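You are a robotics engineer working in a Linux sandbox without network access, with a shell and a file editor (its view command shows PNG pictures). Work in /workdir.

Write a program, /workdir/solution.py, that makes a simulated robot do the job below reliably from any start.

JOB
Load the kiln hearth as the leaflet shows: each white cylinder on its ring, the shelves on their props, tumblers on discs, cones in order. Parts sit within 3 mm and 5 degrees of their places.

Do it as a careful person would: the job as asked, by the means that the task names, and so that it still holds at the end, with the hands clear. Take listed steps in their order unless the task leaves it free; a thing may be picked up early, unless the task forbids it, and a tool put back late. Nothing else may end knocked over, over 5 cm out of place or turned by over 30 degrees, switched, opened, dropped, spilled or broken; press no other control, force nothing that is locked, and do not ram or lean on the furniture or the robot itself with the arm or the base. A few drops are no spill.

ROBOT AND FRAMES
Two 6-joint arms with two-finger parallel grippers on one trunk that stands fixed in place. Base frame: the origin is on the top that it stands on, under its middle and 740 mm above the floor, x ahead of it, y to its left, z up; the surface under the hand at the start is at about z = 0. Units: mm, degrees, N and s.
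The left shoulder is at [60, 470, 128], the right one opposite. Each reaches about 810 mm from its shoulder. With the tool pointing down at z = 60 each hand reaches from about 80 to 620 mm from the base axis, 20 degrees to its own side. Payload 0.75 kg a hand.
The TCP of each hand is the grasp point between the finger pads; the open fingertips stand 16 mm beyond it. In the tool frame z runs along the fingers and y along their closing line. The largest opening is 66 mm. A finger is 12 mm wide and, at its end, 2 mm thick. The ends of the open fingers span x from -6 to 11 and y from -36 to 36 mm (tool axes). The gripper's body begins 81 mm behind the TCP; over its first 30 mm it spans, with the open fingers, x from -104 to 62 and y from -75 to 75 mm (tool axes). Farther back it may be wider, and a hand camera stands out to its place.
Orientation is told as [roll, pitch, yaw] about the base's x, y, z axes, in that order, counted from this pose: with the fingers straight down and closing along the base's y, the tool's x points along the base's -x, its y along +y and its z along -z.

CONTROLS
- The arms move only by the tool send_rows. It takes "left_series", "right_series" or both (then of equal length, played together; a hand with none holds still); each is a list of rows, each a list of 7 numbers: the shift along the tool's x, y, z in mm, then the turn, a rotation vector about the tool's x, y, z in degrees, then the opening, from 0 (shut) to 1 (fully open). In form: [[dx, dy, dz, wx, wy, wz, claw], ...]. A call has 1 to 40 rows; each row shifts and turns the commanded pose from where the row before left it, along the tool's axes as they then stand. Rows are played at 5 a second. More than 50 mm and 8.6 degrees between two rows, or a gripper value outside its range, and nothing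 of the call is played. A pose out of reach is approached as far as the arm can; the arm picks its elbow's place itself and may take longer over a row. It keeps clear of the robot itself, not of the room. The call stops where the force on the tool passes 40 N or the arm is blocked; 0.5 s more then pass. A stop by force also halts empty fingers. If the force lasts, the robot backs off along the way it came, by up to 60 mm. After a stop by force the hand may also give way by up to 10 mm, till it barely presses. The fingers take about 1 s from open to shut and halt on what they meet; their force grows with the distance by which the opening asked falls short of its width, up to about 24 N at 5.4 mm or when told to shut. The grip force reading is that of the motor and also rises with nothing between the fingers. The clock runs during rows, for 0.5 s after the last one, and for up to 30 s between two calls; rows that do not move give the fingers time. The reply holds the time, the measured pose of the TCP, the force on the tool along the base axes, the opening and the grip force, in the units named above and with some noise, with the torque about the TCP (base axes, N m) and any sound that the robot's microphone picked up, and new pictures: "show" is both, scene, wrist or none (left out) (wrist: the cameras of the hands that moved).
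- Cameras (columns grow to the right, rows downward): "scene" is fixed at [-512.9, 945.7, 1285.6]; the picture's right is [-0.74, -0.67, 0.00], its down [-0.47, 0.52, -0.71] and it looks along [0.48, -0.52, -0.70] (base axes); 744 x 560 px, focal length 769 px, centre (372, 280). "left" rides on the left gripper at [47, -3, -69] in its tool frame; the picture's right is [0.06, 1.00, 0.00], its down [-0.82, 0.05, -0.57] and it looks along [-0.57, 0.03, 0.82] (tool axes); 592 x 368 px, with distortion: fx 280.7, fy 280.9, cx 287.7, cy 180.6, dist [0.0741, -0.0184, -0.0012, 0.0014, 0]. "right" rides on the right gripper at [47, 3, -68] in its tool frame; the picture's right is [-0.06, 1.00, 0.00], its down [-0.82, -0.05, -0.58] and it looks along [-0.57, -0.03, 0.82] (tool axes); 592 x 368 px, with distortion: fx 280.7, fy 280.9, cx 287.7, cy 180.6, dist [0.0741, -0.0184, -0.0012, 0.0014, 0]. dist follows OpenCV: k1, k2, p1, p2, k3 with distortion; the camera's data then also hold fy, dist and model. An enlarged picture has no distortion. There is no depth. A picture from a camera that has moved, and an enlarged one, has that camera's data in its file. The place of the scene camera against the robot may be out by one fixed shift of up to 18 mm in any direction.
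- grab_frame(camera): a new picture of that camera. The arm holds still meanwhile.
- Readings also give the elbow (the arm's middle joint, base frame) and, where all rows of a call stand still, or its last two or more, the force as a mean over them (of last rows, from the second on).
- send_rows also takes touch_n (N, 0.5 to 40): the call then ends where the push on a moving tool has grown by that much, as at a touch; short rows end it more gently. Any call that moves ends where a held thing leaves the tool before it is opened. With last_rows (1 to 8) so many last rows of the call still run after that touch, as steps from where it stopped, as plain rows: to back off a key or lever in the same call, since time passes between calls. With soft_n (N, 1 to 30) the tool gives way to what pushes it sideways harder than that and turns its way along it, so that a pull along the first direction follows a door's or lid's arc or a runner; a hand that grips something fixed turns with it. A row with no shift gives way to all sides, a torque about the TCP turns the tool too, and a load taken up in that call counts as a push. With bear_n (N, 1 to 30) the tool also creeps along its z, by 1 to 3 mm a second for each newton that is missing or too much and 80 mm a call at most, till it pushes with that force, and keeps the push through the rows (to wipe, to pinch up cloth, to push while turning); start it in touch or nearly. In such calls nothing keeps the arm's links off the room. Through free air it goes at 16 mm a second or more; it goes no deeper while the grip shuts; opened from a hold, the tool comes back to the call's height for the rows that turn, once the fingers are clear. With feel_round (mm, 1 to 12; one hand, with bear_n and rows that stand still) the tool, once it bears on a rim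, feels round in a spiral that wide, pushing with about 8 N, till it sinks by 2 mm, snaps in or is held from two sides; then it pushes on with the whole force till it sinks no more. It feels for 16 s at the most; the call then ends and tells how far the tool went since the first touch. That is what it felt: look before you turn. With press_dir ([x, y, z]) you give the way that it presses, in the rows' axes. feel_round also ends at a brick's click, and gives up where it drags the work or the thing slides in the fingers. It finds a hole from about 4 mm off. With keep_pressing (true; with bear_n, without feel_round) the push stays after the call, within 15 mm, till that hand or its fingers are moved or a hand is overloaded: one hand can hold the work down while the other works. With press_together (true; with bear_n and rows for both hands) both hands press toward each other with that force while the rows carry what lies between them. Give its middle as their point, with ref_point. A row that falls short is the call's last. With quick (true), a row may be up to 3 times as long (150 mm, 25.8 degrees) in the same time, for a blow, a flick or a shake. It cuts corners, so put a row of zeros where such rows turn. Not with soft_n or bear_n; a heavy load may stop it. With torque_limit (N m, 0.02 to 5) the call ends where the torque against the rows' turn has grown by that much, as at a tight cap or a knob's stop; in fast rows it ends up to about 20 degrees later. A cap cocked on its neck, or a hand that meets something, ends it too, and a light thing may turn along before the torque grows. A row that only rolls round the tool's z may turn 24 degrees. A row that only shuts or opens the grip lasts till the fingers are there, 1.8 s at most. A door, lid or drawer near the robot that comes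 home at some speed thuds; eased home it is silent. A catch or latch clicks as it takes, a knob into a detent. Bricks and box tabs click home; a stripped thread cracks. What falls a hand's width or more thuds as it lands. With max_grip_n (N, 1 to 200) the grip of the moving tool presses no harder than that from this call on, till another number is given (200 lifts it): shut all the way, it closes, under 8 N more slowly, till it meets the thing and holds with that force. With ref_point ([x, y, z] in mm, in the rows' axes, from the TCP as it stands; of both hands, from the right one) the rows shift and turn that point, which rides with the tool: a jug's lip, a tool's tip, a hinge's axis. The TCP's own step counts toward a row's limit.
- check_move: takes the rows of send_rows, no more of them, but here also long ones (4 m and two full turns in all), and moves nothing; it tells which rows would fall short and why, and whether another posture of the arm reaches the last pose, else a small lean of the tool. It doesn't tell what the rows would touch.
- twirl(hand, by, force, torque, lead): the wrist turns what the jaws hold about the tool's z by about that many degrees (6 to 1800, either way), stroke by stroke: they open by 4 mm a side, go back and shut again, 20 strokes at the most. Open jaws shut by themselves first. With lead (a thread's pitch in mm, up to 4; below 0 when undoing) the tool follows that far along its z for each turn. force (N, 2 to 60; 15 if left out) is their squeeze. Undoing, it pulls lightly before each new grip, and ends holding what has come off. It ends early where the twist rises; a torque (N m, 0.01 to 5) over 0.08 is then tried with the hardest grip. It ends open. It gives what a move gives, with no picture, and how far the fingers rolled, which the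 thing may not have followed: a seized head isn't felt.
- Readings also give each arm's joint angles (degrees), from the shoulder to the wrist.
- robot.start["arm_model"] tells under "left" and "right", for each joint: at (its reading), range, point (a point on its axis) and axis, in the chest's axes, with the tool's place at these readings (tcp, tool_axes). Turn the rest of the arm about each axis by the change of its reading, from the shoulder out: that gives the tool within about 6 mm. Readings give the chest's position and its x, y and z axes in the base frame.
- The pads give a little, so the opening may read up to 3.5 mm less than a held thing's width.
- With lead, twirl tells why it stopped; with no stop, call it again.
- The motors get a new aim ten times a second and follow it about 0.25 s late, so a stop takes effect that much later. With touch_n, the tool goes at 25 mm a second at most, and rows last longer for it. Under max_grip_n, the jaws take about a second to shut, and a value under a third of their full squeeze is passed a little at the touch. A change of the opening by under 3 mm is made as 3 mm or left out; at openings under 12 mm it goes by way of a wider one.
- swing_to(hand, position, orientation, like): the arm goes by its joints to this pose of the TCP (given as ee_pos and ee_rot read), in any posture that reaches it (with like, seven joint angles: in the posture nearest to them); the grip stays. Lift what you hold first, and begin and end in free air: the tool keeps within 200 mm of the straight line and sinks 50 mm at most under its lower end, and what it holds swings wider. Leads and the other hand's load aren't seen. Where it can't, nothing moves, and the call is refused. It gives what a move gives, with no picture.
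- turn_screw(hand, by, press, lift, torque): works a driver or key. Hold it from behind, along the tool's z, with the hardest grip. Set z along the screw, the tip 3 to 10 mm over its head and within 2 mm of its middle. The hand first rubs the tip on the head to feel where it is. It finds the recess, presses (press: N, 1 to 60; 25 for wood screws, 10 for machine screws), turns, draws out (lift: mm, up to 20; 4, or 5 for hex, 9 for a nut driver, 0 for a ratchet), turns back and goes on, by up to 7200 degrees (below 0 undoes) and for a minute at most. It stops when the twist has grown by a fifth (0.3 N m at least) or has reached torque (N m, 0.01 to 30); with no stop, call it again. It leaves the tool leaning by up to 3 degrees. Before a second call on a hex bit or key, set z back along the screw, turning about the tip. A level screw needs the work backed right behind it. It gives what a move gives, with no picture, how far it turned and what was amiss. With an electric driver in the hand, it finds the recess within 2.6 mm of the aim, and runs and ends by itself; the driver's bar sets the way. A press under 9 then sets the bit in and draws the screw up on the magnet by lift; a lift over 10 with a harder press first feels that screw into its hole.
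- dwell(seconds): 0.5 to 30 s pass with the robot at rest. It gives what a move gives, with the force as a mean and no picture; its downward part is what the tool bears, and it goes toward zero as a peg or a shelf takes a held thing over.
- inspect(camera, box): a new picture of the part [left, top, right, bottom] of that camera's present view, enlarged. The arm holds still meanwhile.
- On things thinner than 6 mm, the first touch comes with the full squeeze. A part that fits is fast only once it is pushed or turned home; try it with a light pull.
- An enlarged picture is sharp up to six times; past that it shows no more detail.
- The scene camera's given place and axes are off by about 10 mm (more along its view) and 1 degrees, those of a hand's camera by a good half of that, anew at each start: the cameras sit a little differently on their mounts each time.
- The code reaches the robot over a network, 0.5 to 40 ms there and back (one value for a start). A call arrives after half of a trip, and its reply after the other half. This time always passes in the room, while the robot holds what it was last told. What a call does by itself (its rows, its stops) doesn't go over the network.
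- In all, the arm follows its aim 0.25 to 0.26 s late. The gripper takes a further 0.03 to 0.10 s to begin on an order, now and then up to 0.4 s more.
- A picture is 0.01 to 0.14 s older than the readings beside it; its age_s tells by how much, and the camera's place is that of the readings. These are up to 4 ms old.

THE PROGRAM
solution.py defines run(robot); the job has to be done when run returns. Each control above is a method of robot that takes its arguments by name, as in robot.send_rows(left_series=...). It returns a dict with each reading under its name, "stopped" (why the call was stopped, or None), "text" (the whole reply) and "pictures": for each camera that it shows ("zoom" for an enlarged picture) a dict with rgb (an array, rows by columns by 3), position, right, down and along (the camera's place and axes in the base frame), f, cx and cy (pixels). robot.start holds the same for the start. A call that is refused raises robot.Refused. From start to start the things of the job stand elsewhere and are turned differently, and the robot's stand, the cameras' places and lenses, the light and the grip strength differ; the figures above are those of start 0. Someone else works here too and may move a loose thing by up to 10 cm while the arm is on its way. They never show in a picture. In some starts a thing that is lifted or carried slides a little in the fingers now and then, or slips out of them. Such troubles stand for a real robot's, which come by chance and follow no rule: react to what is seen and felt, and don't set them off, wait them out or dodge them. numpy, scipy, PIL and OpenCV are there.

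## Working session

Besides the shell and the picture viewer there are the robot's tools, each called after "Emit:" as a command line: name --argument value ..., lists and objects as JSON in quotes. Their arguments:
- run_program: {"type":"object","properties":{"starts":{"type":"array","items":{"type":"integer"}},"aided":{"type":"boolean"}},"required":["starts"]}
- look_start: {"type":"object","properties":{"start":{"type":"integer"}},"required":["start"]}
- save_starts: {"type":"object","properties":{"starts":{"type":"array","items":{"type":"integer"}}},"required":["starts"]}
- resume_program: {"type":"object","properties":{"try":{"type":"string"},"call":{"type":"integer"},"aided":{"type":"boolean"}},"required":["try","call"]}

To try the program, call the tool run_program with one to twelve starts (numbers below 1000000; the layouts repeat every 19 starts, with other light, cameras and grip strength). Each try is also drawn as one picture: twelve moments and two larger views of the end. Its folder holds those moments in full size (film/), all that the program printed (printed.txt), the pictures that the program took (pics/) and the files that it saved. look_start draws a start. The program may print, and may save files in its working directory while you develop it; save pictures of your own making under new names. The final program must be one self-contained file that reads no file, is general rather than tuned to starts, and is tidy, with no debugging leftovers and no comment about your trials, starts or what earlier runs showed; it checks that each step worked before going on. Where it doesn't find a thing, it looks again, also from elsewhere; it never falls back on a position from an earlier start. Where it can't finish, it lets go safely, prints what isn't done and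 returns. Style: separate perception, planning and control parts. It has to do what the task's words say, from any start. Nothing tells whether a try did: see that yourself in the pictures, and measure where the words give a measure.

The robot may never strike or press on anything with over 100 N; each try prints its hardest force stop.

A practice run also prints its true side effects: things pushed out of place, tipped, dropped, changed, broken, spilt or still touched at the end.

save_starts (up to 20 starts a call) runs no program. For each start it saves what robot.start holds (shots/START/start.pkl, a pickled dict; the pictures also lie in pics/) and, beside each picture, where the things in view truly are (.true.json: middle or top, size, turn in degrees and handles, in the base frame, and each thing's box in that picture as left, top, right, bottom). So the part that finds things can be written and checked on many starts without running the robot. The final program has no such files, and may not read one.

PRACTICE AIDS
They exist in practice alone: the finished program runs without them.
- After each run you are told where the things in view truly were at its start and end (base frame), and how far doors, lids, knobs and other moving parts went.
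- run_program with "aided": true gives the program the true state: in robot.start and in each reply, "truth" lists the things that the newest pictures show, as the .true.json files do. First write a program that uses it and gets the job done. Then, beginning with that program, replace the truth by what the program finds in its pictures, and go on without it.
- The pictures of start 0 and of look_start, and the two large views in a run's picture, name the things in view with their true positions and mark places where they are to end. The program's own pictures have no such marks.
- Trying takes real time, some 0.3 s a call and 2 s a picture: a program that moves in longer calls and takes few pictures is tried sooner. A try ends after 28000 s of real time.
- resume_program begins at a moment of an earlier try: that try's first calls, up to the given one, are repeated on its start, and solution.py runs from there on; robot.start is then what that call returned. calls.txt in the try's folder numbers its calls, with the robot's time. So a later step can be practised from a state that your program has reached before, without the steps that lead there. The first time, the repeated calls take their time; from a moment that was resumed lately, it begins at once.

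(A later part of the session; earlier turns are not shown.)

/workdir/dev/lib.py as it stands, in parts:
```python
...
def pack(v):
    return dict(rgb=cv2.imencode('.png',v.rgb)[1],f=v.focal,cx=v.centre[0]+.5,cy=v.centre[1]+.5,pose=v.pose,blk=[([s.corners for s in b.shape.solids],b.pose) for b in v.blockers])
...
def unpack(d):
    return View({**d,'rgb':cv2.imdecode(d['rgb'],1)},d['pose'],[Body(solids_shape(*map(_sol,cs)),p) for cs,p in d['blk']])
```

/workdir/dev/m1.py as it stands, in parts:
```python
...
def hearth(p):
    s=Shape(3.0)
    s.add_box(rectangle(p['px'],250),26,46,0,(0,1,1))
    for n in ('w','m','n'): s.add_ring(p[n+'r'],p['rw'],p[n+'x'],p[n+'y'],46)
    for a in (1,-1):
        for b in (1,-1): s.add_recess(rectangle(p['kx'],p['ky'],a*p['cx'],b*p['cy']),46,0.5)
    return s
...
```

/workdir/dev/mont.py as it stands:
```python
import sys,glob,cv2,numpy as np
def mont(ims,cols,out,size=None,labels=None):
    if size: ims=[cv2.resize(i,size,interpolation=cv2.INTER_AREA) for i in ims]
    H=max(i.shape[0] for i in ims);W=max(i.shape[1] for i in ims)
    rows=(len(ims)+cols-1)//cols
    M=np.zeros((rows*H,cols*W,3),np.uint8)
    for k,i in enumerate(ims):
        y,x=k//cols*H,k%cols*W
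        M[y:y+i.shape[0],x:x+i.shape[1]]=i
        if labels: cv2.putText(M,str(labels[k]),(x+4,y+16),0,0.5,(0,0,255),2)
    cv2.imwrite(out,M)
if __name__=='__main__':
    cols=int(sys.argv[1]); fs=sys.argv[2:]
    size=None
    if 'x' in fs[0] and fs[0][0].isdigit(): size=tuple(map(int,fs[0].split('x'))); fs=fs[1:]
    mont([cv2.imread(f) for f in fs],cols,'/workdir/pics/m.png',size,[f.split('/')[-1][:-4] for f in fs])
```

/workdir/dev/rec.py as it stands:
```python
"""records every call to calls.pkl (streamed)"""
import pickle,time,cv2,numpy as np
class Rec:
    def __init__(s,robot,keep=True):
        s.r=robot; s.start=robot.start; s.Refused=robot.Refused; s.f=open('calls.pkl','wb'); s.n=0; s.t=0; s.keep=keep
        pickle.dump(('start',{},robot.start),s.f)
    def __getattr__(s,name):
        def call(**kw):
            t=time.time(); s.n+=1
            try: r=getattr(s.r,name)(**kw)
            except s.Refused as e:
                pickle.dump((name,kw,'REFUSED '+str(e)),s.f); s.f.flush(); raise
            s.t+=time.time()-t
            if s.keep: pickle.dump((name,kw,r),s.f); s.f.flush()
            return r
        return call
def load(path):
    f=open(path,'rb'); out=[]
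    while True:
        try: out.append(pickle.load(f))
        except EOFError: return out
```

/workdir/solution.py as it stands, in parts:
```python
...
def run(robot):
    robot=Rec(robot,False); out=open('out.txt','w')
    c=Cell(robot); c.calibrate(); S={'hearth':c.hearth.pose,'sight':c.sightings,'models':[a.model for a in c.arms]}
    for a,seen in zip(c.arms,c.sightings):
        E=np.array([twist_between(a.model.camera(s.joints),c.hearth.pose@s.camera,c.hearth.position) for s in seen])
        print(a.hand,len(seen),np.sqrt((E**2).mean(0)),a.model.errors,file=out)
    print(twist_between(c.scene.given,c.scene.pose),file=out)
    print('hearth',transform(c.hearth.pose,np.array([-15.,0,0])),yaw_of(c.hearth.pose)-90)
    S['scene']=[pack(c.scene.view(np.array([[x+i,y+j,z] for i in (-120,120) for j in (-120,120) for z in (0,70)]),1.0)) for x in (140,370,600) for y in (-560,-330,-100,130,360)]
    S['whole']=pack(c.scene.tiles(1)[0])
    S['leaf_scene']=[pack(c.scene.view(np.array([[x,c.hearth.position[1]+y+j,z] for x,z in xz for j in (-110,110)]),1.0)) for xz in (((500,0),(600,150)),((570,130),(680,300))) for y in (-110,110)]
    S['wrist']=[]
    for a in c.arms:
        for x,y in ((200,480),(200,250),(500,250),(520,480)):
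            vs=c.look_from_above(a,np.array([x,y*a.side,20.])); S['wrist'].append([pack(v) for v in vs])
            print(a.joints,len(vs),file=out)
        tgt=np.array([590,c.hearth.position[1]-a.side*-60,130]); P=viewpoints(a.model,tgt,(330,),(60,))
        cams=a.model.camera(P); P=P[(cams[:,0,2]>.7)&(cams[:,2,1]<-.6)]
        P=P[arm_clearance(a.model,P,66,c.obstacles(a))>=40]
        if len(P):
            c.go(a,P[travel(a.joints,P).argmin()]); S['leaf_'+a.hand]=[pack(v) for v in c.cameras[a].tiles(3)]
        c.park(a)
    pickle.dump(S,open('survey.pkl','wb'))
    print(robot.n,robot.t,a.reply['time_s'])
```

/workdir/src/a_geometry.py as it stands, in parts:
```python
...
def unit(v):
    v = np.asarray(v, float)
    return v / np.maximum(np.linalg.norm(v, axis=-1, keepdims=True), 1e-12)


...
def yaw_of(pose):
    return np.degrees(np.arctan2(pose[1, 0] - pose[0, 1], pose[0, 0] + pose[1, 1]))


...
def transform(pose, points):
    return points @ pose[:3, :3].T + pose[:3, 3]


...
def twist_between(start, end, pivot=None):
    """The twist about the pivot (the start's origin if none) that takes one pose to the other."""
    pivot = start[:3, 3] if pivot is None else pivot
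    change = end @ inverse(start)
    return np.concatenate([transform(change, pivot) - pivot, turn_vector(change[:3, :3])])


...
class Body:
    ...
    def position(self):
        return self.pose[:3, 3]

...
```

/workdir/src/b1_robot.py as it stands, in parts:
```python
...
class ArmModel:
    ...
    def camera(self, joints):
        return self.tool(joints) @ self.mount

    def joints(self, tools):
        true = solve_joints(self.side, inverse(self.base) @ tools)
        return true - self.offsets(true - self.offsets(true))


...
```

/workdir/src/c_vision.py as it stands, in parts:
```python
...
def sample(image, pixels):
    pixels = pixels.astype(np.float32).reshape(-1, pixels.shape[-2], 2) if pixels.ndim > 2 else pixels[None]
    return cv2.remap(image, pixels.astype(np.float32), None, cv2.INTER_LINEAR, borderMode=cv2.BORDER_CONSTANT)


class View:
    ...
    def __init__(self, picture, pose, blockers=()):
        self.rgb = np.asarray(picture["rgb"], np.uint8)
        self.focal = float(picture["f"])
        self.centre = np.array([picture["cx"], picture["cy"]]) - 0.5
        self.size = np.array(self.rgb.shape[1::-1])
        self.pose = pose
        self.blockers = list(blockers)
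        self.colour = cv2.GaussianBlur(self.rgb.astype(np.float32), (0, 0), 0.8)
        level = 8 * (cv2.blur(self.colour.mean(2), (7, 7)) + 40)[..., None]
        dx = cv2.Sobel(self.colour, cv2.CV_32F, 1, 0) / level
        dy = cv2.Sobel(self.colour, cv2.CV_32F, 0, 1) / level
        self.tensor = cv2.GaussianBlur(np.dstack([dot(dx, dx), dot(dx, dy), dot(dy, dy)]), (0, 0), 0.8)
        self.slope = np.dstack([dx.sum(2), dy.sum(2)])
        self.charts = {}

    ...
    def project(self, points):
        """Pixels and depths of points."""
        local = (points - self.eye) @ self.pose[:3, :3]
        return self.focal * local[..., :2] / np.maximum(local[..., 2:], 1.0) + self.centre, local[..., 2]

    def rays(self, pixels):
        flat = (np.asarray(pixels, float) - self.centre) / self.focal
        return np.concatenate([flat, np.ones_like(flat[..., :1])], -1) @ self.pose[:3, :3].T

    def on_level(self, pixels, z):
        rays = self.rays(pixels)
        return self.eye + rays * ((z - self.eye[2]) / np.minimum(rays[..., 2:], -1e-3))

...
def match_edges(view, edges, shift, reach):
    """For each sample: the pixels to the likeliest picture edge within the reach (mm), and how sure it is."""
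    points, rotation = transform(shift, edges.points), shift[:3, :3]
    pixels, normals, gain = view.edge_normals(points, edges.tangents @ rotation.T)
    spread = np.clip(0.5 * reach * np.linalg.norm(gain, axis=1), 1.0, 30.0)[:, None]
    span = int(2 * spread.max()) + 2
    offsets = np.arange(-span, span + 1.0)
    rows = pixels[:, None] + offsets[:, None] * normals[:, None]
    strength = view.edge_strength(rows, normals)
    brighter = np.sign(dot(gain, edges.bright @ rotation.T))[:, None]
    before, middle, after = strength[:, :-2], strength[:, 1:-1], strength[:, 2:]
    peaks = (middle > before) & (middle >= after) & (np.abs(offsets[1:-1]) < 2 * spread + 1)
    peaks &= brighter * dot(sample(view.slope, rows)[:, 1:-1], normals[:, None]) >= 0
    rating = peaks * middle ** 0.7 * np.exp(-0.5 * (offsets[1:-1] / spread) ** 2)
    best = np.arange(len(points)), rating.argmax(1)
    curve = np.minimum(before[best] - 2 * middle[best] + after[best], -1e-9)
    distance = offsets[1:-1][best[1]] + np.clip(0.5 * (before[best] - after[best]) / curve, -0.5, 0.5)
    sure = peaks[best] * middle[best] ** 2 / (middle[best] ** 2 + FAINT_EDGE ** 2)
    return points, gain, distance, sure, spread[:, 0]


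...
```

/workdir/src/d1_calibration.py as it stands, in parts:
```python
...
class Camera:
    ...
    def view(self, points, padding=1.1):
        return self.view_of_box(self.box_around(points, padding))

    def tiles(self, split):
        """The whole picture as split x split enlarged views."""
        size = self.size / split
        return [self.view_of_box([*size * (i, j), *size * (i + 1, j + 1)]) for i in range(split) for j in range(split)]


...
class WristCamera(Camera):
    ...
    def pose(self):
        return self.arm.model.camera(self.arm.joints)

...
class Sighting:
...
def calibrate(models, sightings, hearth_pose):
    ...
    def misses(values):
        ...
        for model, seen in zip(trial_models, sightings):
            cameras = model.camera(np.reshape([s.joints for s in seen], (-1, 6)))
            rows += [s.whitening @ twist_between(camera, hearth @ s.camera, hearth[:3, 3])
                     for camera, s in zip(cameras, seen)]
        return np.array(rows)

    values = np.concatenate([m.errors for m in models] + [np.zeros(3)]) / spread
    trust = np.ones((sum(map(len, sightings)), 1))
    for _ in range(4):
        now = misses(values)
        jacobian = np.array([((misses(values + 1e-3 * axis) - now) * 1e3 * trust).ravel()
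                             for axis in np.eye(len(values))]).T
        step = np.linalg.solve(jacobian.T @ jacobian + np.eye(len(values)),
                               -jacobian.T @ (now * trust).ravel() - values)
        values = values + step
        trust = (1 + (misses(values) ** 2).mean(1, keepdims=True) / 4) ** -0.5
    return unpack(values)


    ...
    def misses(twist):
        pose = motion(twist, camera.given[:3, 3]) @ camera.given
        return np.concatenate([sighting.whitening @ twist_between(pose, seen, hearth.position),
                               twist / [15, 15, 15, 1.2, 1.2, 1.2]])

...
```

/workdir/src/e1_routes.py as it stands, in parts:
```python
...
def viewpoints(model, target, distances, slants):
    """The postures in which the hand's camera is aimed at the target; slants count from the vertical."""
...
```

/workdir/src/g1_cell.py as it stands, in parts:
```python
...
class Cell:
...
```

```bash
cd /workdir && cat runs/012*/out.txt | sed 's/  */ /g'
```

```text
left 10 [1.14 5.84 3.73 0.7 0.35 0.27] [-0.43 -0.12 0.32 -0.06 0.25 0.19 0. -0.04 -0.16 -0.16 -0.04 0. -0.3 1.65 1.45 0.17 0. 0.01 -1.29 -1.55 4.03 -0.39 -0.12 -0.07]
right 10 [0.21 0.17 0.24 0.05 0.05 0.03] [ 0.14 -0.51 0.1 1.81 -1.85 -1.41 0. 0. 0.06 0.2 -0.02 0. 0.3 -1.65 -0.12 0.11 0.4 0. 0.45 -2.47 1.6 -0.31 0.11 -0.02]
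[ -7.4 -29.18 -0.85 -0.74 0.14 0.99]
[ -29.61 -22.66 102.53 -14.7 110.77 -101.6 ] 4
[ 10.66 -29.89 111.62 6.48 112.66 -56.99] 4
[ 18.75 -18.28 108.6 -14.48 59.81 -92.08] 4
[ 10.81 -13.34 98.66 -27.1 58.48 -134.87] 4
[-30.02 -23.38 102.67 -16.67 113.69 -99.85] 4
[ 10.6 -33.52 114.76 6.26 85.36 -135.77] 4
[ 13.62 -27.64 122.13 -7.61 40.09 -123.62] 4
[ -1.53 -23.74 111.95 -24.94 56.92 -107.94] 4
```

```bash
cd /workdir && cat > /tmp/t6.py <<'EOF'
import sys; sys.path.insert(0,'/workdir/dev')
from lib import *
S=pickle.load(open('/workdir/runs/012_start0/survey.pkl','rb')); H=S['hearth']
for s in S['sight'][0]:
    e=twist_between(S['models'][0].camera(s.joints),H@s.camera,H[:3,3]); print(s.joints.round(),e,np.linalg.norm(s.whitening@e).round(1))
def im(d): return cv2.imdecode(d['rgb'],1)[:,:,::-1]
def st(ts): return np.hstack([np.vstack([im(t) for t in ts[:2]]),np.vstack([im(t) for t in ts[2:]])])
mont([st(t) for t in S['wrist']],3,'/workdir/pics/m.png',(592,373))
print([k for k in S])
EOF
python3 /tmp/t6.py | sed 's/  */ /g'
```

```text
[-20. -32. 146. 68. 102. 10.] [ 3.61 -18.47 -11.79 -2.2 1.1 -0.84] 43.9
[-19. -21. 139. 84. 73. 109.] [-0.03 -0.07 0.04 0.03 -0.05 0.04] 0.9
[ 25. -3. 117. 55. 71. 17.] [ 0.16 -0.31 -0.18 -0.01 -0.12 0.04] 1.8
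[ 47. -20. 132. 51. 31. 53.] [-0.02 0.11 -0.02 -0. 0.06 -0.01] 0.9
[ 68. 6. 92. -18. 86. 12.] [-0.01 -0.09 -0.02 -0.09 0.05 -0.07] 1.5
[ 67. 24. 64. -35. 85. -118.] [ 0.09 -0.12 0.09 -0.06 -0.02 0.03] 1.4
[ 65. 44. 28. -38. 113. -105.] [-0.07 0.06 -0.45 -0.09 0.02 -0.06] 2.7
[ 55. 40. 32. 6. 100. 144.] [-0.08 -0.03 0.14 0.05 0.04 0.02] 1.3
[ 57. -19. 130. -51. 18. -110.] [ 0.08 0.07 -0.01 0.01 -0.08 0.01] 0.9
[ 20. -25. 133. 32. 35. -139.] [-0.06 0.5 0.2 0.06 0. 0.01] 2.2
['hearth', 'sight', 'models', 'scene', 'whole', 'leaf_scene', 'wrist']
```

View /workdir/pics/m.png

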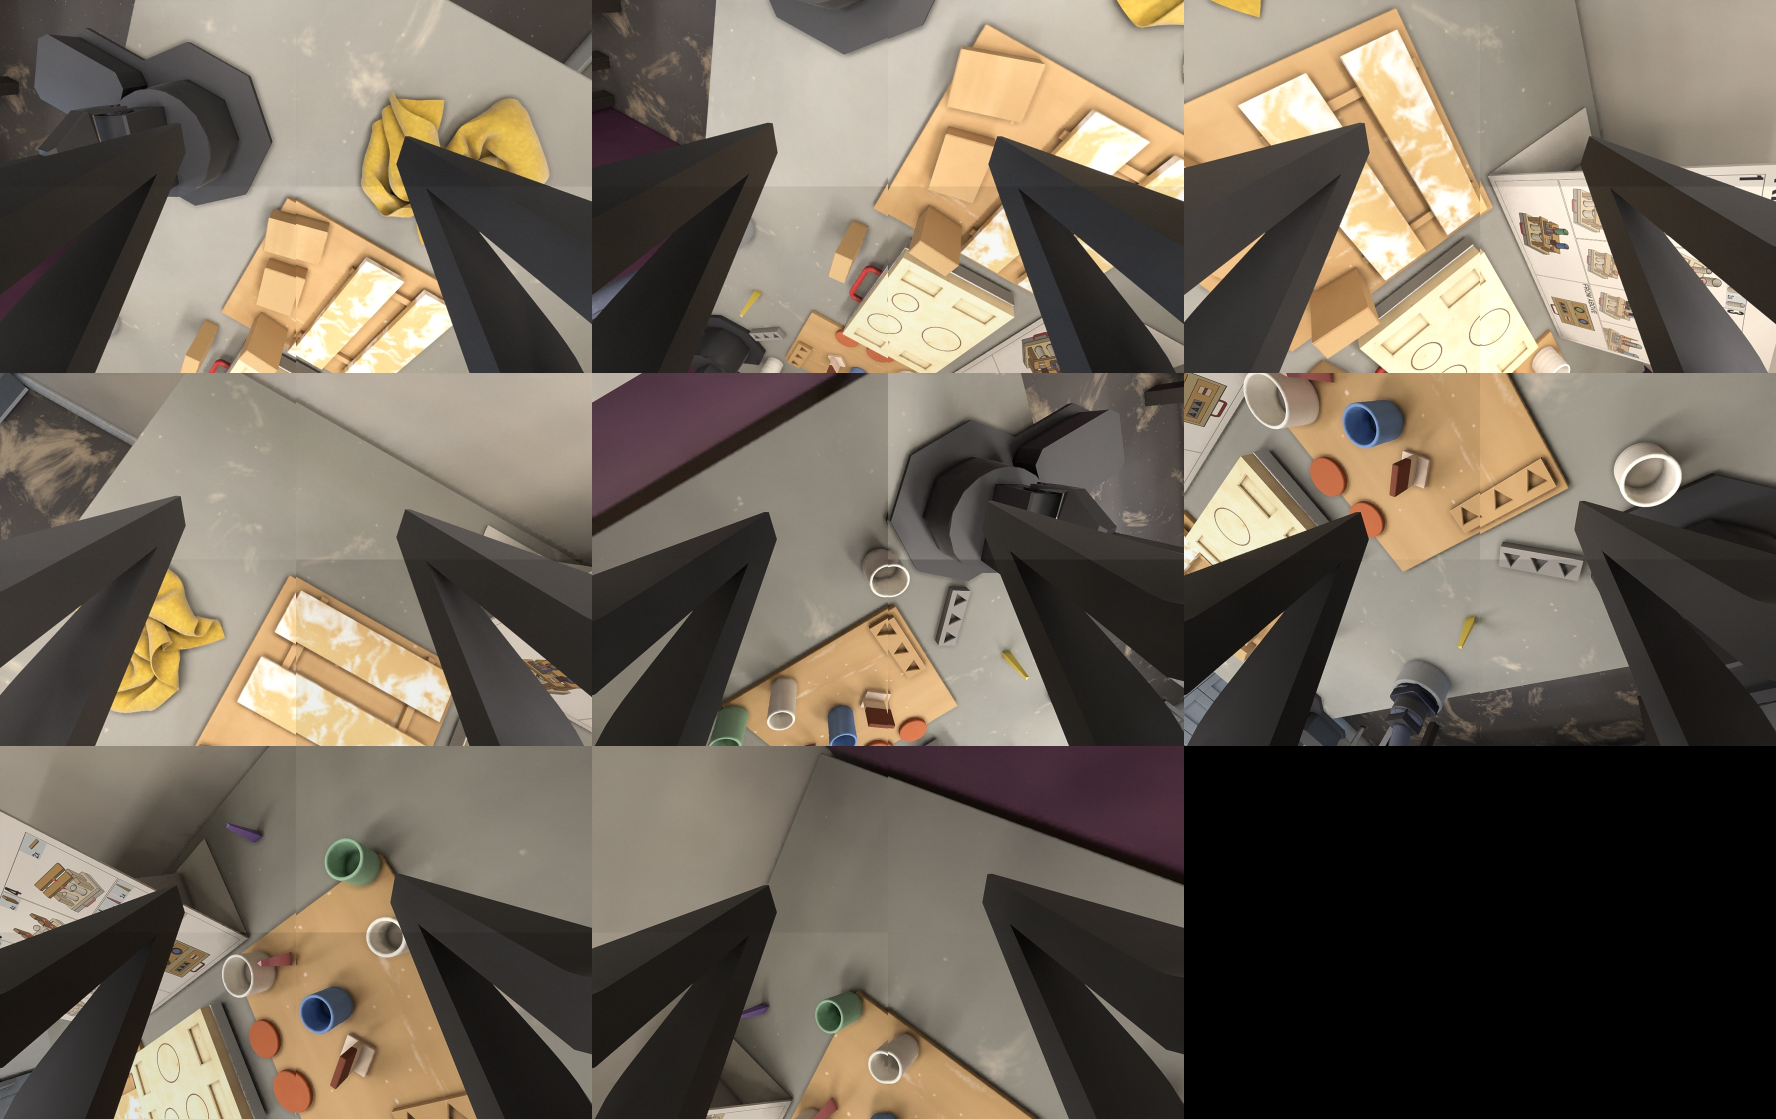

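```bash
cd /workdir && cat >> dev/lib.py <<'EOF'
def ortho(views,x0,x1,y0,y1,z,k=2.0,grid=50):
    """top view: up = +x, left = +y; median of views"""
    xs=x1-(np.arange(int((x1-x0)*k))+.5)/k; ys=y1-(np.arange(int((y1-y0)*k))+.5)/k
    P=np.stack(np.broadcast_arrays(xs[:,None],ys[None],z),-1).astype(float); L=[]
    for v in views:
        u,d=v.project(P); u=u.astype(np.float32)
        im=cv2.remap(v.rgb,u,None,cv2.INTER_LINEAR).astype(np.float32)
        cl=cv2.resize(v.clear,tuple(v.size),interpolation=cv2.INTER_NEAREST)
        ok=(cv2.remap(cl,u,None,cv2.INTER_LINEAR)>.99)&(d>30); im[~ok]=np.nan
        if ok.any(): L.append(im)
    import warnings; warnings.simplefilter('ignore')
    im=np.nan_to_num(np.nanmedian(L,0)).astype(np.uint8)[:,:,::-1].copy()
    if grid:
        for x in range(int(np.ceil(x0/grid))*grid,int(x1),grid):
            r=int((x1-x)*k); im[r:r+1,::4]=(255,0,0); cv2.putText(im,str(x),(0,r),0,.4,(255,0,0))
        for y in range(int(np.ceil(y0/grid))*grid,int(y1),grid):
            c=int((y1-y)*k); im[::4,c:c+1]=(255,0,0); cv2.putText(im,str(y),(c,10),0,.4,(255,0,0))
    return im
EOF
cat > /tmp/t7.py <<'EOF'
import sys; sys.path.insert(0,'/workdir/dev')
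from lib import *
S=pickle.load(open('/workdir/runs/012_start0/survey.pkl','rb'))
V=[unpack(d) for d in S['scene']+[t for w in S['wrist'] for t in w]]
cv2.imwrite('/workdir/pics/m.png',ortho(V,-50,800,-700,700,9,1.15))
v=unpack(S['whole'])
for u in ((239,310),(184,272)): print(v.on_level(np.array(u,float),0))
b=v.on_level(np.array((239.,310)),0)
r=v.rays(np.array((178.,192))); p=v.eye+r*(b[1]-v.eye[1])/r[1]; print(p)
print(v.on_level(np.array((319.,116)),p[2]))
EOF
python3 /tmp/t7.py
```

```text
bash:  2175 Killed                     python3 /tmp/t7.py
```

View /workdir/pics/m.png

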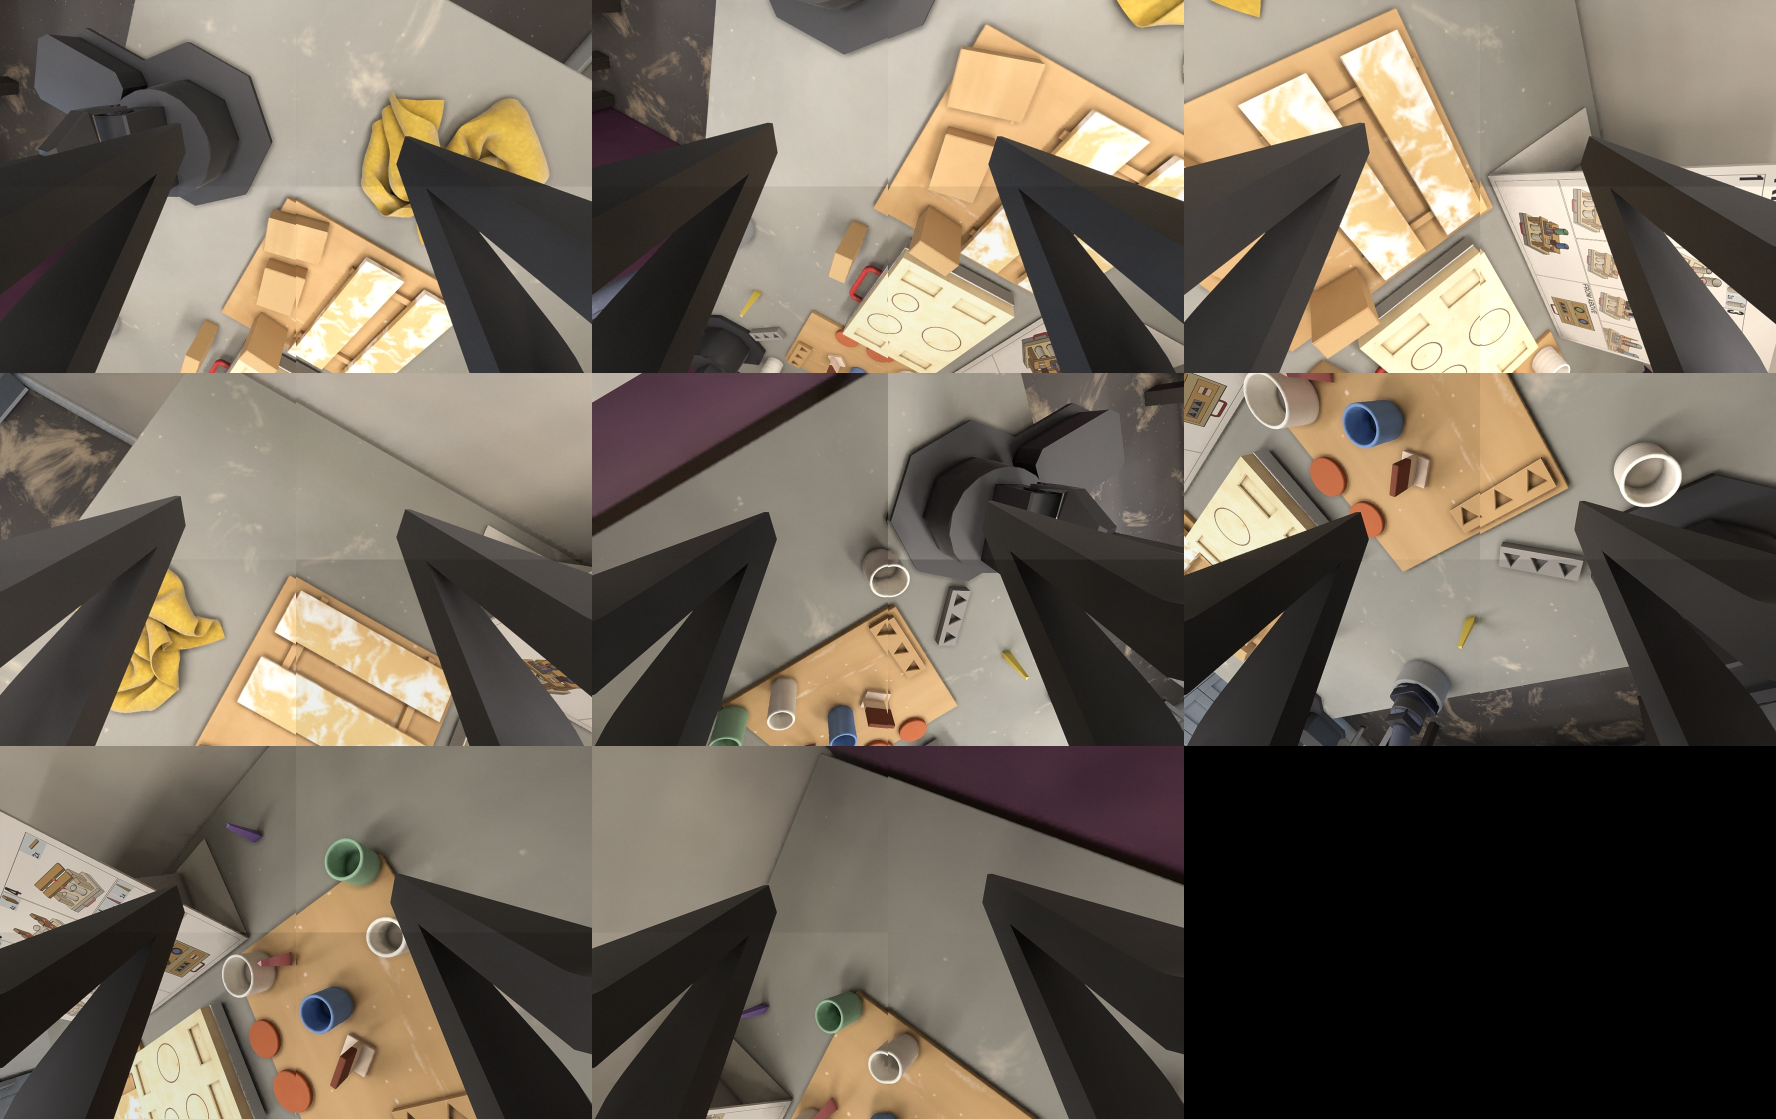

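```bash
cd /workdir && python3 - <<'EOF'
s=open('src/c_vision.py').read()
s=s.replace('''        self.colour = cv2.GaussianBlur(self.rgb.astype(np.float32), (0, 0), 0.8)
        level = 8 * (cv2.blur(self.colour.mean(2), (7, 7)) + 40)[..., None]
        dx = cv2.Sobel(self.colour, cv2.CV_32F, 1, 0) / level
        dy = cv2.Sobel(self.colour, cv2.CV_32F, 0, 1) / level
        self.tensor = cv2.GaussianBlur(np.dstack([dot(dx, dx), dot(dx, dy), dot(dy, dy)]), (0, 0), 0.8)
        self.slope = np.dstack([dx.sum(2), dy.sum(2)])
''','''        colour = cv2.GaussianBlur(self.rgb.astype(np.float32), (0, 0), 0.8)
        self.grey = cv2.cvtColor(colour, cv2.COLOR_RGB2GRAY).astype(np.uint8)
        level = 8 * (cv2.blur(self.grey.astype(np.float32), (7, 7)) + 40)[..., None]
        dx, dy = (cv2.Sobel(colour, cv2.CV_32F, *order) / level for order in ((1, 0), (0, 1)))
        self.tensor = cv2.GaussianBlur(np.dstack([dot(dx, dx), dot(dx, dy), dot(dy, dy)]), (0, 0), 0.8)
''')
s=s.replace('''    peaks &= brighter * dot(sample(view.slope, rows)[:, 1:-1], normals[:, None]) >= 0
''','''    grey = sample(view.grey, rows).astype(float)
    peaks &= brighter * (grey[:, 2:] - grey[:, :-2]) >= 0
''')
open('src/c_vision.py','w').write(s)
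s=open('dev/lib.py').read()
s=s.replace("astype(float); L=[]","astype(np.float32); A=0;W=1e-6").replace("im[~ok]=np.nan\n        if ok.any(): L.append(im)","w=(ok*np.abs(unit(P-v.eye)[...,2])**8)[...,None]; A=A+im*w; W=W+w").replace("np.nan_to_num(np.nanmedian(L,0))","(A/W)")
open('dev/lib.py','w').write(s)
EOF
python3 /tmp/t7.py
```

```text
[521.92 235.33   0.  ]
[714.24 246.28   0.  ]
[683.95 235.33 252.37]
[ 682.81 -185.72  252.37]
```

View /workdir/pics/m.png

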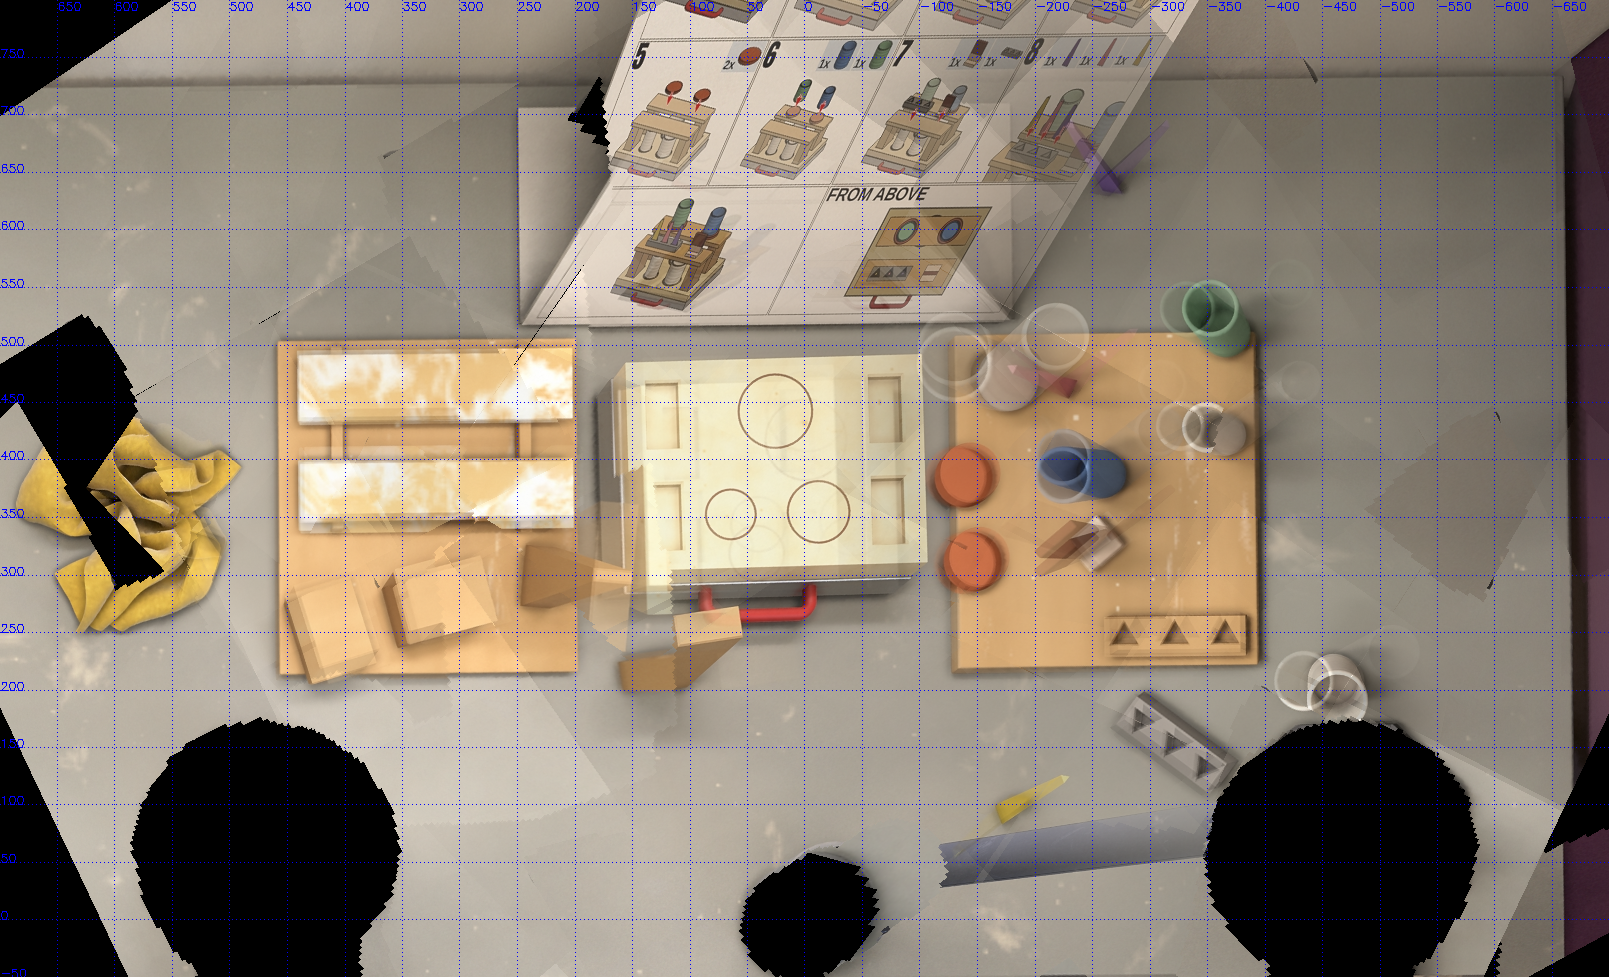

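```bash
cd /workdir
python3 - <<'EOF'
s=open('src/d1_calibration.py').read()
s=s.replace('''    for _ in range(4):
        now = misses(values)''','''    for power in (0.5, 0.5, 0.5, 1, 1):
        now = misses(values)''').replace("mean(1, keepdims=True) / 4) ** -0.5","mean(1, keepdims=True) / 4) ** -power")
open('src/d1_calibration.py','w').write(s)
s=open('solution.py').read()
s=s.replace("(cams[:,0,2]>.7)&(cams[:,2,1]<-.6)","(cams[:,0,2]>.7)").replace("tgt=np.array([590,c.hearth.position[1]-a.side*-60,130]); P=viewpoints(a.model,tgt,(330,),(60,))","tgt=np.array([c.hearth.position[0]+200,c.hearth.position[1]-110,70]); P=viewpoints(a.model,tgt,(300,),(50,60))")
s=s.replace("if len(P):","if len(P) and a.side<0:").replace("[pack(v) for v in c.cameras[a].tiles(3)]","[pack(c.cameras[a].view(tgt+np.array([[0,-w,0],[0,w,0],[0,0,w],[0,0,-w]]),1)) for w in (150,90)]")
s=s.replace("    c=Cell(robot);","""    import lib; CV=[]; old=lib.sight_hearth
    def sh(v,h,*a):
        s=old(v,h,*a); CV.append((pack(v),h.pose.copy(),s)); return s
    lib.sight_hearth=sh
    c=Cell(robot);""").replace("S={'hearth'","S={'cv':CV,'hearth'")
s=s.replace("print(a.hand,len(seen),np.sqrt((E**2).mean(0)),a.model.errors,file=out)","print(a.hand,len(seen),np.linalg.norm(E[:,:3],axis=1),file=out)").replace("            print(a.joints,len(vs),file=out)\n","").replace("    print('hearth',transform(c.hearth.pose,np.array([-15.,0,0])),yaw_of(c.hearth.pose)-90)\n","").replace("    print(robot.n,robot.t,a.reply['time_s'])\n","")
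open('solution.py','w').write(s)
EOF
(while true; do echo $(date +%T) $(pgrep -fc robot_link) $(free -m | awk '/Mem/{print $3}'); sleep 20; done > /tmp/mem.log 2>&1 &) ; nproc
```

```text
2
```

Emit:
run_program --starts '[1,2,3,4,5,6]'

```text
start 1: the program ran to its end; ended at 145 s after 113 calls; force stops 0; side effects: none; picture: runs/013_start1/film.png
truly, at the start (base frame, mm): kiln hearth middle [280.0, -113.0, 23.0], turned -93.0 degrees; shelf prop middle [249.0, 270.0, 47.0], turned -126.0 degrees; shelf prop middle [102.0, 160.0, 38.0], turned -15.0 degrees; shelf prop middle [181.0, 171.0, 47.0], turned -72.0 degrees; shelf prop middle [94.0, 255.0, 38.0], turned 10.0 degrees; medium porcelain cylinder middle [592.0, -568.0, 27.0], turned 4.0 degrees; wide porcelain cylinder middle [255.0, -451.0, 33.0], turned 5.0 degrees; kiln shelf middle [412.0, 175.0, 22.0], turned -90.0 degrees; firing disc middle [62.0, -321.0, 4.0], turned -156.0 degrees; dipped tumbler middle [344.0, -351.0, 35.0], turned -169.0 degrees; kiln shelf middle [322.0, 175.0, 22.0], turned -90.0 degrees; firing disc middle [501.0, -464.0, 4.0], turned 176.0 degrees; dipped tumbler middle [332.0, -412.0, 35.0], turned -90.0 degrees; cone plaque middle [253.0, -347.0, 16.0], turned -66.0 degrees; witness cone middle [361.0, -587.0, 2.0], turned -175.0 degrees; witness cone middle [454.0, -611.0, 30.0], turned -170.0 degrees
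truly, at the end (base frame, mm): kiln hearth middle [280.0, -113.0, 23.0], turned -93.0 degrees; shelf prop middle [249.0, 270.0, 47.0], turned -126.0 degrees; shelf prop middle [102.0, 160.0, 38.0], turned -15.0 degrees; shelf prop middle [181.0, 171.0, 47.0], turned -72.0 degrees; shelf prop middle [94.0, 255.0, 38.0], turned 10.0 degrees; medium porcelain cylinder middle [592.0, -568.0, 27.0], turned 4.0 degrees; wide porcelain cylinder middle [255.0, -451.0, 33.0], turned 5.0 degrees; kiln shelf middle [412.0, 175.0, 22.0], turned -90.0 degrees; firing disc middle [62.0, -321.0, 4.0], turned -156.0 degrees; dipped tumbler middle [344.0, -351.0, 35.0], turned -169.0 degrees; kiln shelf middle [322.0, 175.0, 22.0], turned -90.0 degrees; firing disc middle [501.0, -464.0, 4.0], turned 176.0 degrees; dipped tumbler middle [332.0, -412.0, 35.0], turned -90.0 degrees; cone plaque middle [253.0, -347.0, 16.0], turned -66.0 degrees; witness cone middle [361.0, -587.0, 2.0], turned -175.0 degrees; witness cone middle [454.0, -611.0, 30.0], turned -170.0 degrees

start 2: the program ran to its end; ended at 156 s after 114 calls; force stops 0; side effects: none; picture: runs/013_start2/film.png
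truly, at the start (base frame, mm): kiln hearth middle [357.0, 36.0, 23.0], turned -92.0 degrees; shelf prop middle [168.0, 314.0, 38.0], turned -113.0 degrees; shelf prop middle [199.0, 129.0, 38.0], turned -17.0 degrees; shelf prop middle [200.0, 349.0, 38.0], turned -180.0 degrees; shelf prop middle [272.0, 274.0, 47.0], turned 83.0 degrees; narrow porcelain cylinder middle [583.0, -307.0, 30.0], turned -55.0 degrees; medium porcelain cylinder middle [425.0, -347.0, 36.0], turned -169.0 degrees; wide porcelain cylinder middle [312.0, -257.0, 33.0], turned -157.0 degrees; kiln shelf middle [462.0, 325.0, 22.0], turned -90.0 degrees; firing disc middle [305.0, -177.0, 13.0], turned -90.0 degrees; dipped tumbler middle [392.0, -182.0, 35.0], turned -49.0 degrees; kiln shelf middle [372.0, 325.0, 22.0], turned -90.0 degrees; firing disc middle [260.0, -435.0, 4.0], turned -120.0 degrees; dipped tumbler middle [382.0, -262.0, 35.0], turned -90.0 degrees; cone plaque middle [147.0, -184.0, 7.0], turned -130.0 degrees; witness cone middle [150.0, -314.0, 30.0], turned 62.0 degrees
truly, at the end (base frame, mm): kiln hearth middle [357.0, 36.0, 23.0], turned -92.0 degrees; shelf prop middle [199.0, 129.0, 38.0], turned -17.0 degrees; shelf prop middle [200.0, 349.0, 38.0], turned -180.0 degrees; shelf prop middle [272.0, 274.0, 47.0], turned 83.0 degrees; narrow porcelain cylinder middle [583.0, -307.0, 30.0], turned -55.0 degrees; medium porcelain cylinder middle [425.0, -347.0, 36.0], turned -169.0 degrees; wide porcelain cylinder middle [312.0, -257.0, 33.0], turned -157.0 degrees; kiln shelf middle [462.0, 325.0, 22.0], turned -90.0 degrees; firing disc middle [305.0, -177.0, 13.0], turned -90.0 degrees; dipped tumbler middle [392.0, -182.0, 35.0], turned -49.0 degrees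; kiln shelf middle [372.0, 325.0, 22.0], turned -90.0 degrees; firing disc middle [260.0, -435.0, 4.0], turned -120.0 degrees; dipped tumbler middle [382.0, -262.0, 35.0], turned -90.0 degrees; cone plaque middle [147.0, -184.0, 7.0], turned -130.0 degrees; witness cone middle [150.0, -314.0, 30.0], turned 62.0 degrees; witness cone middle [475.0, -278.0, 39.0], turned 175.0 degrees

start 3: the program ran to its end; ended at 148 s after 113 calls; force stops 0; side effects: none; picture: runs/013_start3/film.png
truly, at the start (base frame, mm): kiln hearth middle [351.0, -69.0, 23.0], turned -89.0 degrees; shelf prop middle [161.0, 20.0, 38.0], turned -53.0 degrees; shelf prop middle [290.0, 74.0, 40.0], turned -85.0 degrees; shelf prop middle [174.0, 215.0, 38.0], turned 98.0 degrees; shelf prop middle [151.0, 283.0, 38.0], turned -152.0 degrees; narrow porcelain cylinder middle [295.0, -410.0, 39.0], turned -151.0 degrees; medium porcelain cylinder middle [675.0, -423.0, 27.0], turned 66.0 degrees; wide porcelain cylinder middle [246.0, -523.0, 25.0], turned 122.0 degrees; kiln shelf middle [462.0, 225.0, 22.0], turned -90.0 degrees; firing disc middle [111.0, -288.0, 4.0], turned 86.0 degrees; dipped tumbler middle [440.0, -303.0, 35.0], turned 103.0 degrees; kiln shelf middle [372.0, 225.0, 22.0], turned -90.0 degrees; firing disc middle [578.0, -458.0, 4.0], turned 50.0 degrees; dipped tumbler middle [382.0, -362.0, 35.0], turned -90.0 degrees; cone plaque middle [452.0, -238.0, 16.0], turned 179.0 degrees; witness cone middle [393.0, -451.0, 39.0], turned -5.0 degrees
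truly, at the end (base frame, mm): kiln hearth middle [351.0, -69.0, 23.0], turned -89.0 degrees; shelf prop middle [161.0, 20.0, 38.0], turned -53.0 degrees; shelf prop middle [290.0, 74.0, 40.0], turned -85.0 degrees; shelf prop middle [174.0, 215.0, 38.0], turned 98.0 degrees; shelf prop middle [151.0, 283.0, 38.0], turned -152.0 degrees; narrow porcelain cylinder middle [295.0, -410.0, 39.0], turned -151.0 degrees; medium porcelain cylinder middle [675.0, -423.0, 27.0], turned 66.0 degrees; wide porcelain cylinder middle [246.0, -523.0, 25.0], turned 122.0 degrees; kiln shelf middle [462.0, 225.0, 22.0], turned -90.0 degrees; firing disc middle [111.0, -288.0, 4.0], turned 86.0 degrees; dipped tumbler middle [440.0, -303.0, 35.0], turned 103.0 degrees; kiln shelf middle [372.0, 225.0, 22.0], turned -90.0 degrees; firing disc middle [578.0, -458.0, 4.0], turned 50.0 degrees; dipped tumbler middle [382.0, -362.0, 35.0], turned -90.0 degrees; cone plaque middle [452.0, -238.0, 16.0], turned 179.0 degrees; witness cone middle [393.0, -451.0, 39.0], turned -5.0 degrees

start 4: the program ran to its end; ended at 157 s after 114 calls; force stops 0; side effects: none; picture: runs/013_start4/film.png
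truly, at the start (base frame, mm): kiln hearth middle [342.0, -73.0, 23.0], turned -101.0 degrees; shelf prop middle [169.0, 213.0, 38.0], turned -56.0 degrees; shelf prop middle [166.0, 364.0, 38.0], turned 23.0 degrees; shelf prop middle [581.0, 296.0, 38.0], turned 32.0 degrees; narrow porcelain cylinder middle [334.0, -538.0, 30.0], turned 108.0 degrees; medium porcelain cylinder middle [393.0, -442.0, 36.0], turned 123.0 degrees; wide porcelain cylinder middle [421.0, -643.0, 24.0], turned -109.0 degrees; kiln shelf middle [462.0, 225.0, 22.0], turned -90.0 degrees; firing disc middle [565.0, -517.0, 4.0], turned -91.0 degrees; dipped tumbler middle [587.0, -384.0, 26.0], turned -134.0 degrees; kiln shelf middle [372.0, 225.0, 22.0], turned -90.0 degrees; firing disc middle [431.0, -269.0, 13.0], turned -13.0 degrees; dipped tumbler middle [382.0, -362.0, 35.0], turned -90.0 degrees; cone plaque middle [184.0, -313.0, 13.0], turned 18.0 degrees; witness cone middle [177.0, -419.0, 30.0], turned 89.0 degrees; witness cone middle [191.0, -365.0, 30.0], turned -29.0 degrees
truly, at the end (base frame, mm): kiln hearth middle [342.0, -73.0, 23.0], turned -101.0 degrees; shelf prop middle [169.0, 213.0, 38.0], turned -56.0 degrees; shelf prop middle [272.0, 114.0, 47.0], turned -179.0 degrees; shelf prop middle [166.0, 364.0, 38.0], turned 23.0 degrees; shelf prop middle [581.0, 296.0, 38.0], turned 32.0 degrees; narrow porcelain cylinder middle [334.0, -538.0, 30.0], turned 108.0 degrees; medium porcelain cylinder middle [393.0, -442.0, 36.0], turned 123.0 degrees; wide porcelain cylinder middle [421.0, -643.0, 24.0], turned -109.0 degrees; kiln shelf middle [462.0, 225.0, 22.0], turned -90.0 degrees; firing disc middle [565.0, -517.0, 4.0], turned -91.0 degrees;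 dipped tumbler middle [587.0, -384.0, 26.0], turned -134.0 degrees; kiln shelf middle [372.0, 225.0, 22.0], turned -90.0 degrees; firing disc middle [431.0, -269.0, 13.0], turned -13.0 degrees; dipped tumbler middle [382.0, -362.0, 35.0], turned -90.0 degrees; cone plaque middle [184.0, -313.0, 13.0], turned 18.0 degrees; witness cone middle [177.0, -419.0, 30.0], turned 89.0 degrees

start 5: the program ran to its end; ended at 148 s after 114 calls; force stops 0; side effects: none; picture: runs/013_start5/film.png
truly, at the start (base frame, mm): kiln hearth middle [340.0, 27.0, 23.0], turned -92.0 degrees; shelf prop middle [168.0, 243.0, 13.0], turned -117.0 degrees; shelf prop middle [272.0, 420.0, 47.0], turned 76.0 degrees; shelf prop middle [198.0, 537.0, 38.0], turned 162.0 degrees; shelf prop middle [298.0, 225.0, 47.0], turned 4.0 degrees; narrow porcelain cylinder middle [163.0, -167.0, 18.0], turned 88.0 degrees; medium porcelain cylinder middle [638.0, -259.0, 27.0], turned -88.0 degrees; wide porcelain cylinder middle [390.0, -154.0, 33.0], turned 0.0 degrees; kiln shelf middle [462.0, 325.0, 22.0], turned -90.0 degrees; firing disc middle [288.0, -216.0, 13.0], turned 31.0 degrees; dipped tumbler middle [567.0, -250.0, 26.0], turned -62.0 degrees; kiln shelf middle [372.0, 325.0, 22.0], turned -90.0 degrees; firing disc middle [442.0, -352.0, 13.0], turned 57.0 degrees; dipped tumbler middle [382.0, -262.0, 35.0], turned -90.0 degrees; cone plaque middle [96.0, -194.0, 7.0], turned -119.0 degrees; witness cone middle [411.0, -207.0, 39.0], turned 145.0 degrees
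truly, at the end (base frame, mm): kiln hearth middle [340.0, 27.0, 23.0], turned -92.0 degrees; shelf prop middle [168.0, 243.0, 13.0], turned -117.0 degrees; shelf prop middle [272.0, 420.0, 47.0], turned 76.0 degrees; shelf prop middle [198.0, 537.0, 38.0], turned 162.0 degrees; shelf prop middle [298.0, 225.0, 47.0], turned 4.0 degrees; narrow porcelain cylinder middle [163.0, -167.0, 18.0], turned 88.0 degrees; medium porcelain cylinder middle [638.0, -259.0, 27.0], turned -88.0 degrees; wide porcelain cylinder middle [390.0, -154.0, 33.0], turned 0.0 degrees; kiln shelf middle [462.0, 325.0, 22.0], turned -90.0 degrees; firing disc middle [288.0, -216.0, 13.0], turned 31.0 degrees; dipped tumbler middle [567.0, -250.0, 26.0], turned -62.0 degrees; kiln shelf middle [372.0, 325.0, 22.0], turned -90.0 degrees; firing disc middle [442.0, -352.0, 13.0], turned 57.0 degrees; dipped tumbler middle [382.0, -262.0, 35.0], turned -90.0 degrees; cone plaque middle [96.0, -194.0, 7.0], turned -119.0 degrees; witness cone middle [411.0, -207.0, 39.0], turned 145.0 degrees

start 6: the program ran to its end; ended at 155 s after 114 calls; force stops 0; side effects: none; picture: runs/013_start6/film.png
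truly, at the start (base frame, mm): kiln hearth middle [354.0, 44.0, 23.0], turned -87.0 degrees; shelf prop middle [220.0, 424.0, 47.0], turned -172.0 degrees; shelf prop middle [160.0, 278.0, 38.0], turned 140.0 degrees; shelf prop middle [177.0, 163.0, 38.0], turned -87.0 degrees; shelf prop middle [670.0, 405.0, 38.0], turned 99.0 degrees; narrow porcelain cylinder middle [634.0, -299.0, 30.0], turned 93.0 degrees; medium porcelain cylinder middle [290.0, -350.0, 36.0], turned -3.0 degrees; wide porcelain cylinder middle [368.0, -363.0, 33.0], turned -122.0 degrees; kiln shelf middle [462.0, 325.0, 22.0], turned -90.0 degrees; firing disc middle [288.0, -196.0, 13.0], turned -90.0 degrees; dipped tumbler middle [459.0, -318.0, 35.0], turned -92.0 degrees; kiln shelf middle [372.0, 325.0, 22.0], turned -90.0 degrees; firing disc middle [429.0, -150.0, 13.0], turned -43.0 degrees; dipped tumbler middle [382.0, -262.0, 35.0], turned -90.0 degrees; cone plaque middle [500.0, -482.0, 7.0], turned -28.0 degrees; witness cone middle [574.0, -313.0, 30.0], turned 2.0 degrees
truly, at the end (base frame, mm): kiln hearth middle [354.0, 44.0, 23.0], turned -87.0 degrees; shelf prop middle [220.0, 424.0, 47.0], turned -172.0 degrees; shelf prop middle [160.0, 278.0, 38.0], turned 140.0 degrees; shelf prop middle [177.0, 163.0, 38.0], turned -87.0 degrees; shelf prop middle [670.0, 405.0, 38.0], turned 99.0 degrees; narrow porcelain cylinder middle [634.0, -299.0, 30.0], turned 93.0 degrees; medium porcelain cylinder middle [290.0, -350.0, 36.0], turned -3.0 degrees; wide porcelain cylinder middle [368.0, -363.0, 33.0], turned -122.0 degrees; kiln shelf middle [462.0, 325.0, 22.0], turned -90.0 degrees; firing disc middle [288.0, -196.0, 13.0], turned -90.0 degrees; dipped tumbler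 middle [459.0, -318.0, 35.0], turned -92.0 degrees; kiln shelf middle [372.0, 325.0, 22.0], turned -90.0 degrees; firing disc middle [429.0, -150.0, 13.0], turned -43.0 degrees; dipped tumbler middle [382.0, -262.0, 35.0], turned -90.0 degrees; cone plaque middle [500.0, -482.0, 7.0], turned -28.0 degrees; witness cone middle [574.0, -313.0, 30.0], turned 2.0 degrees
```

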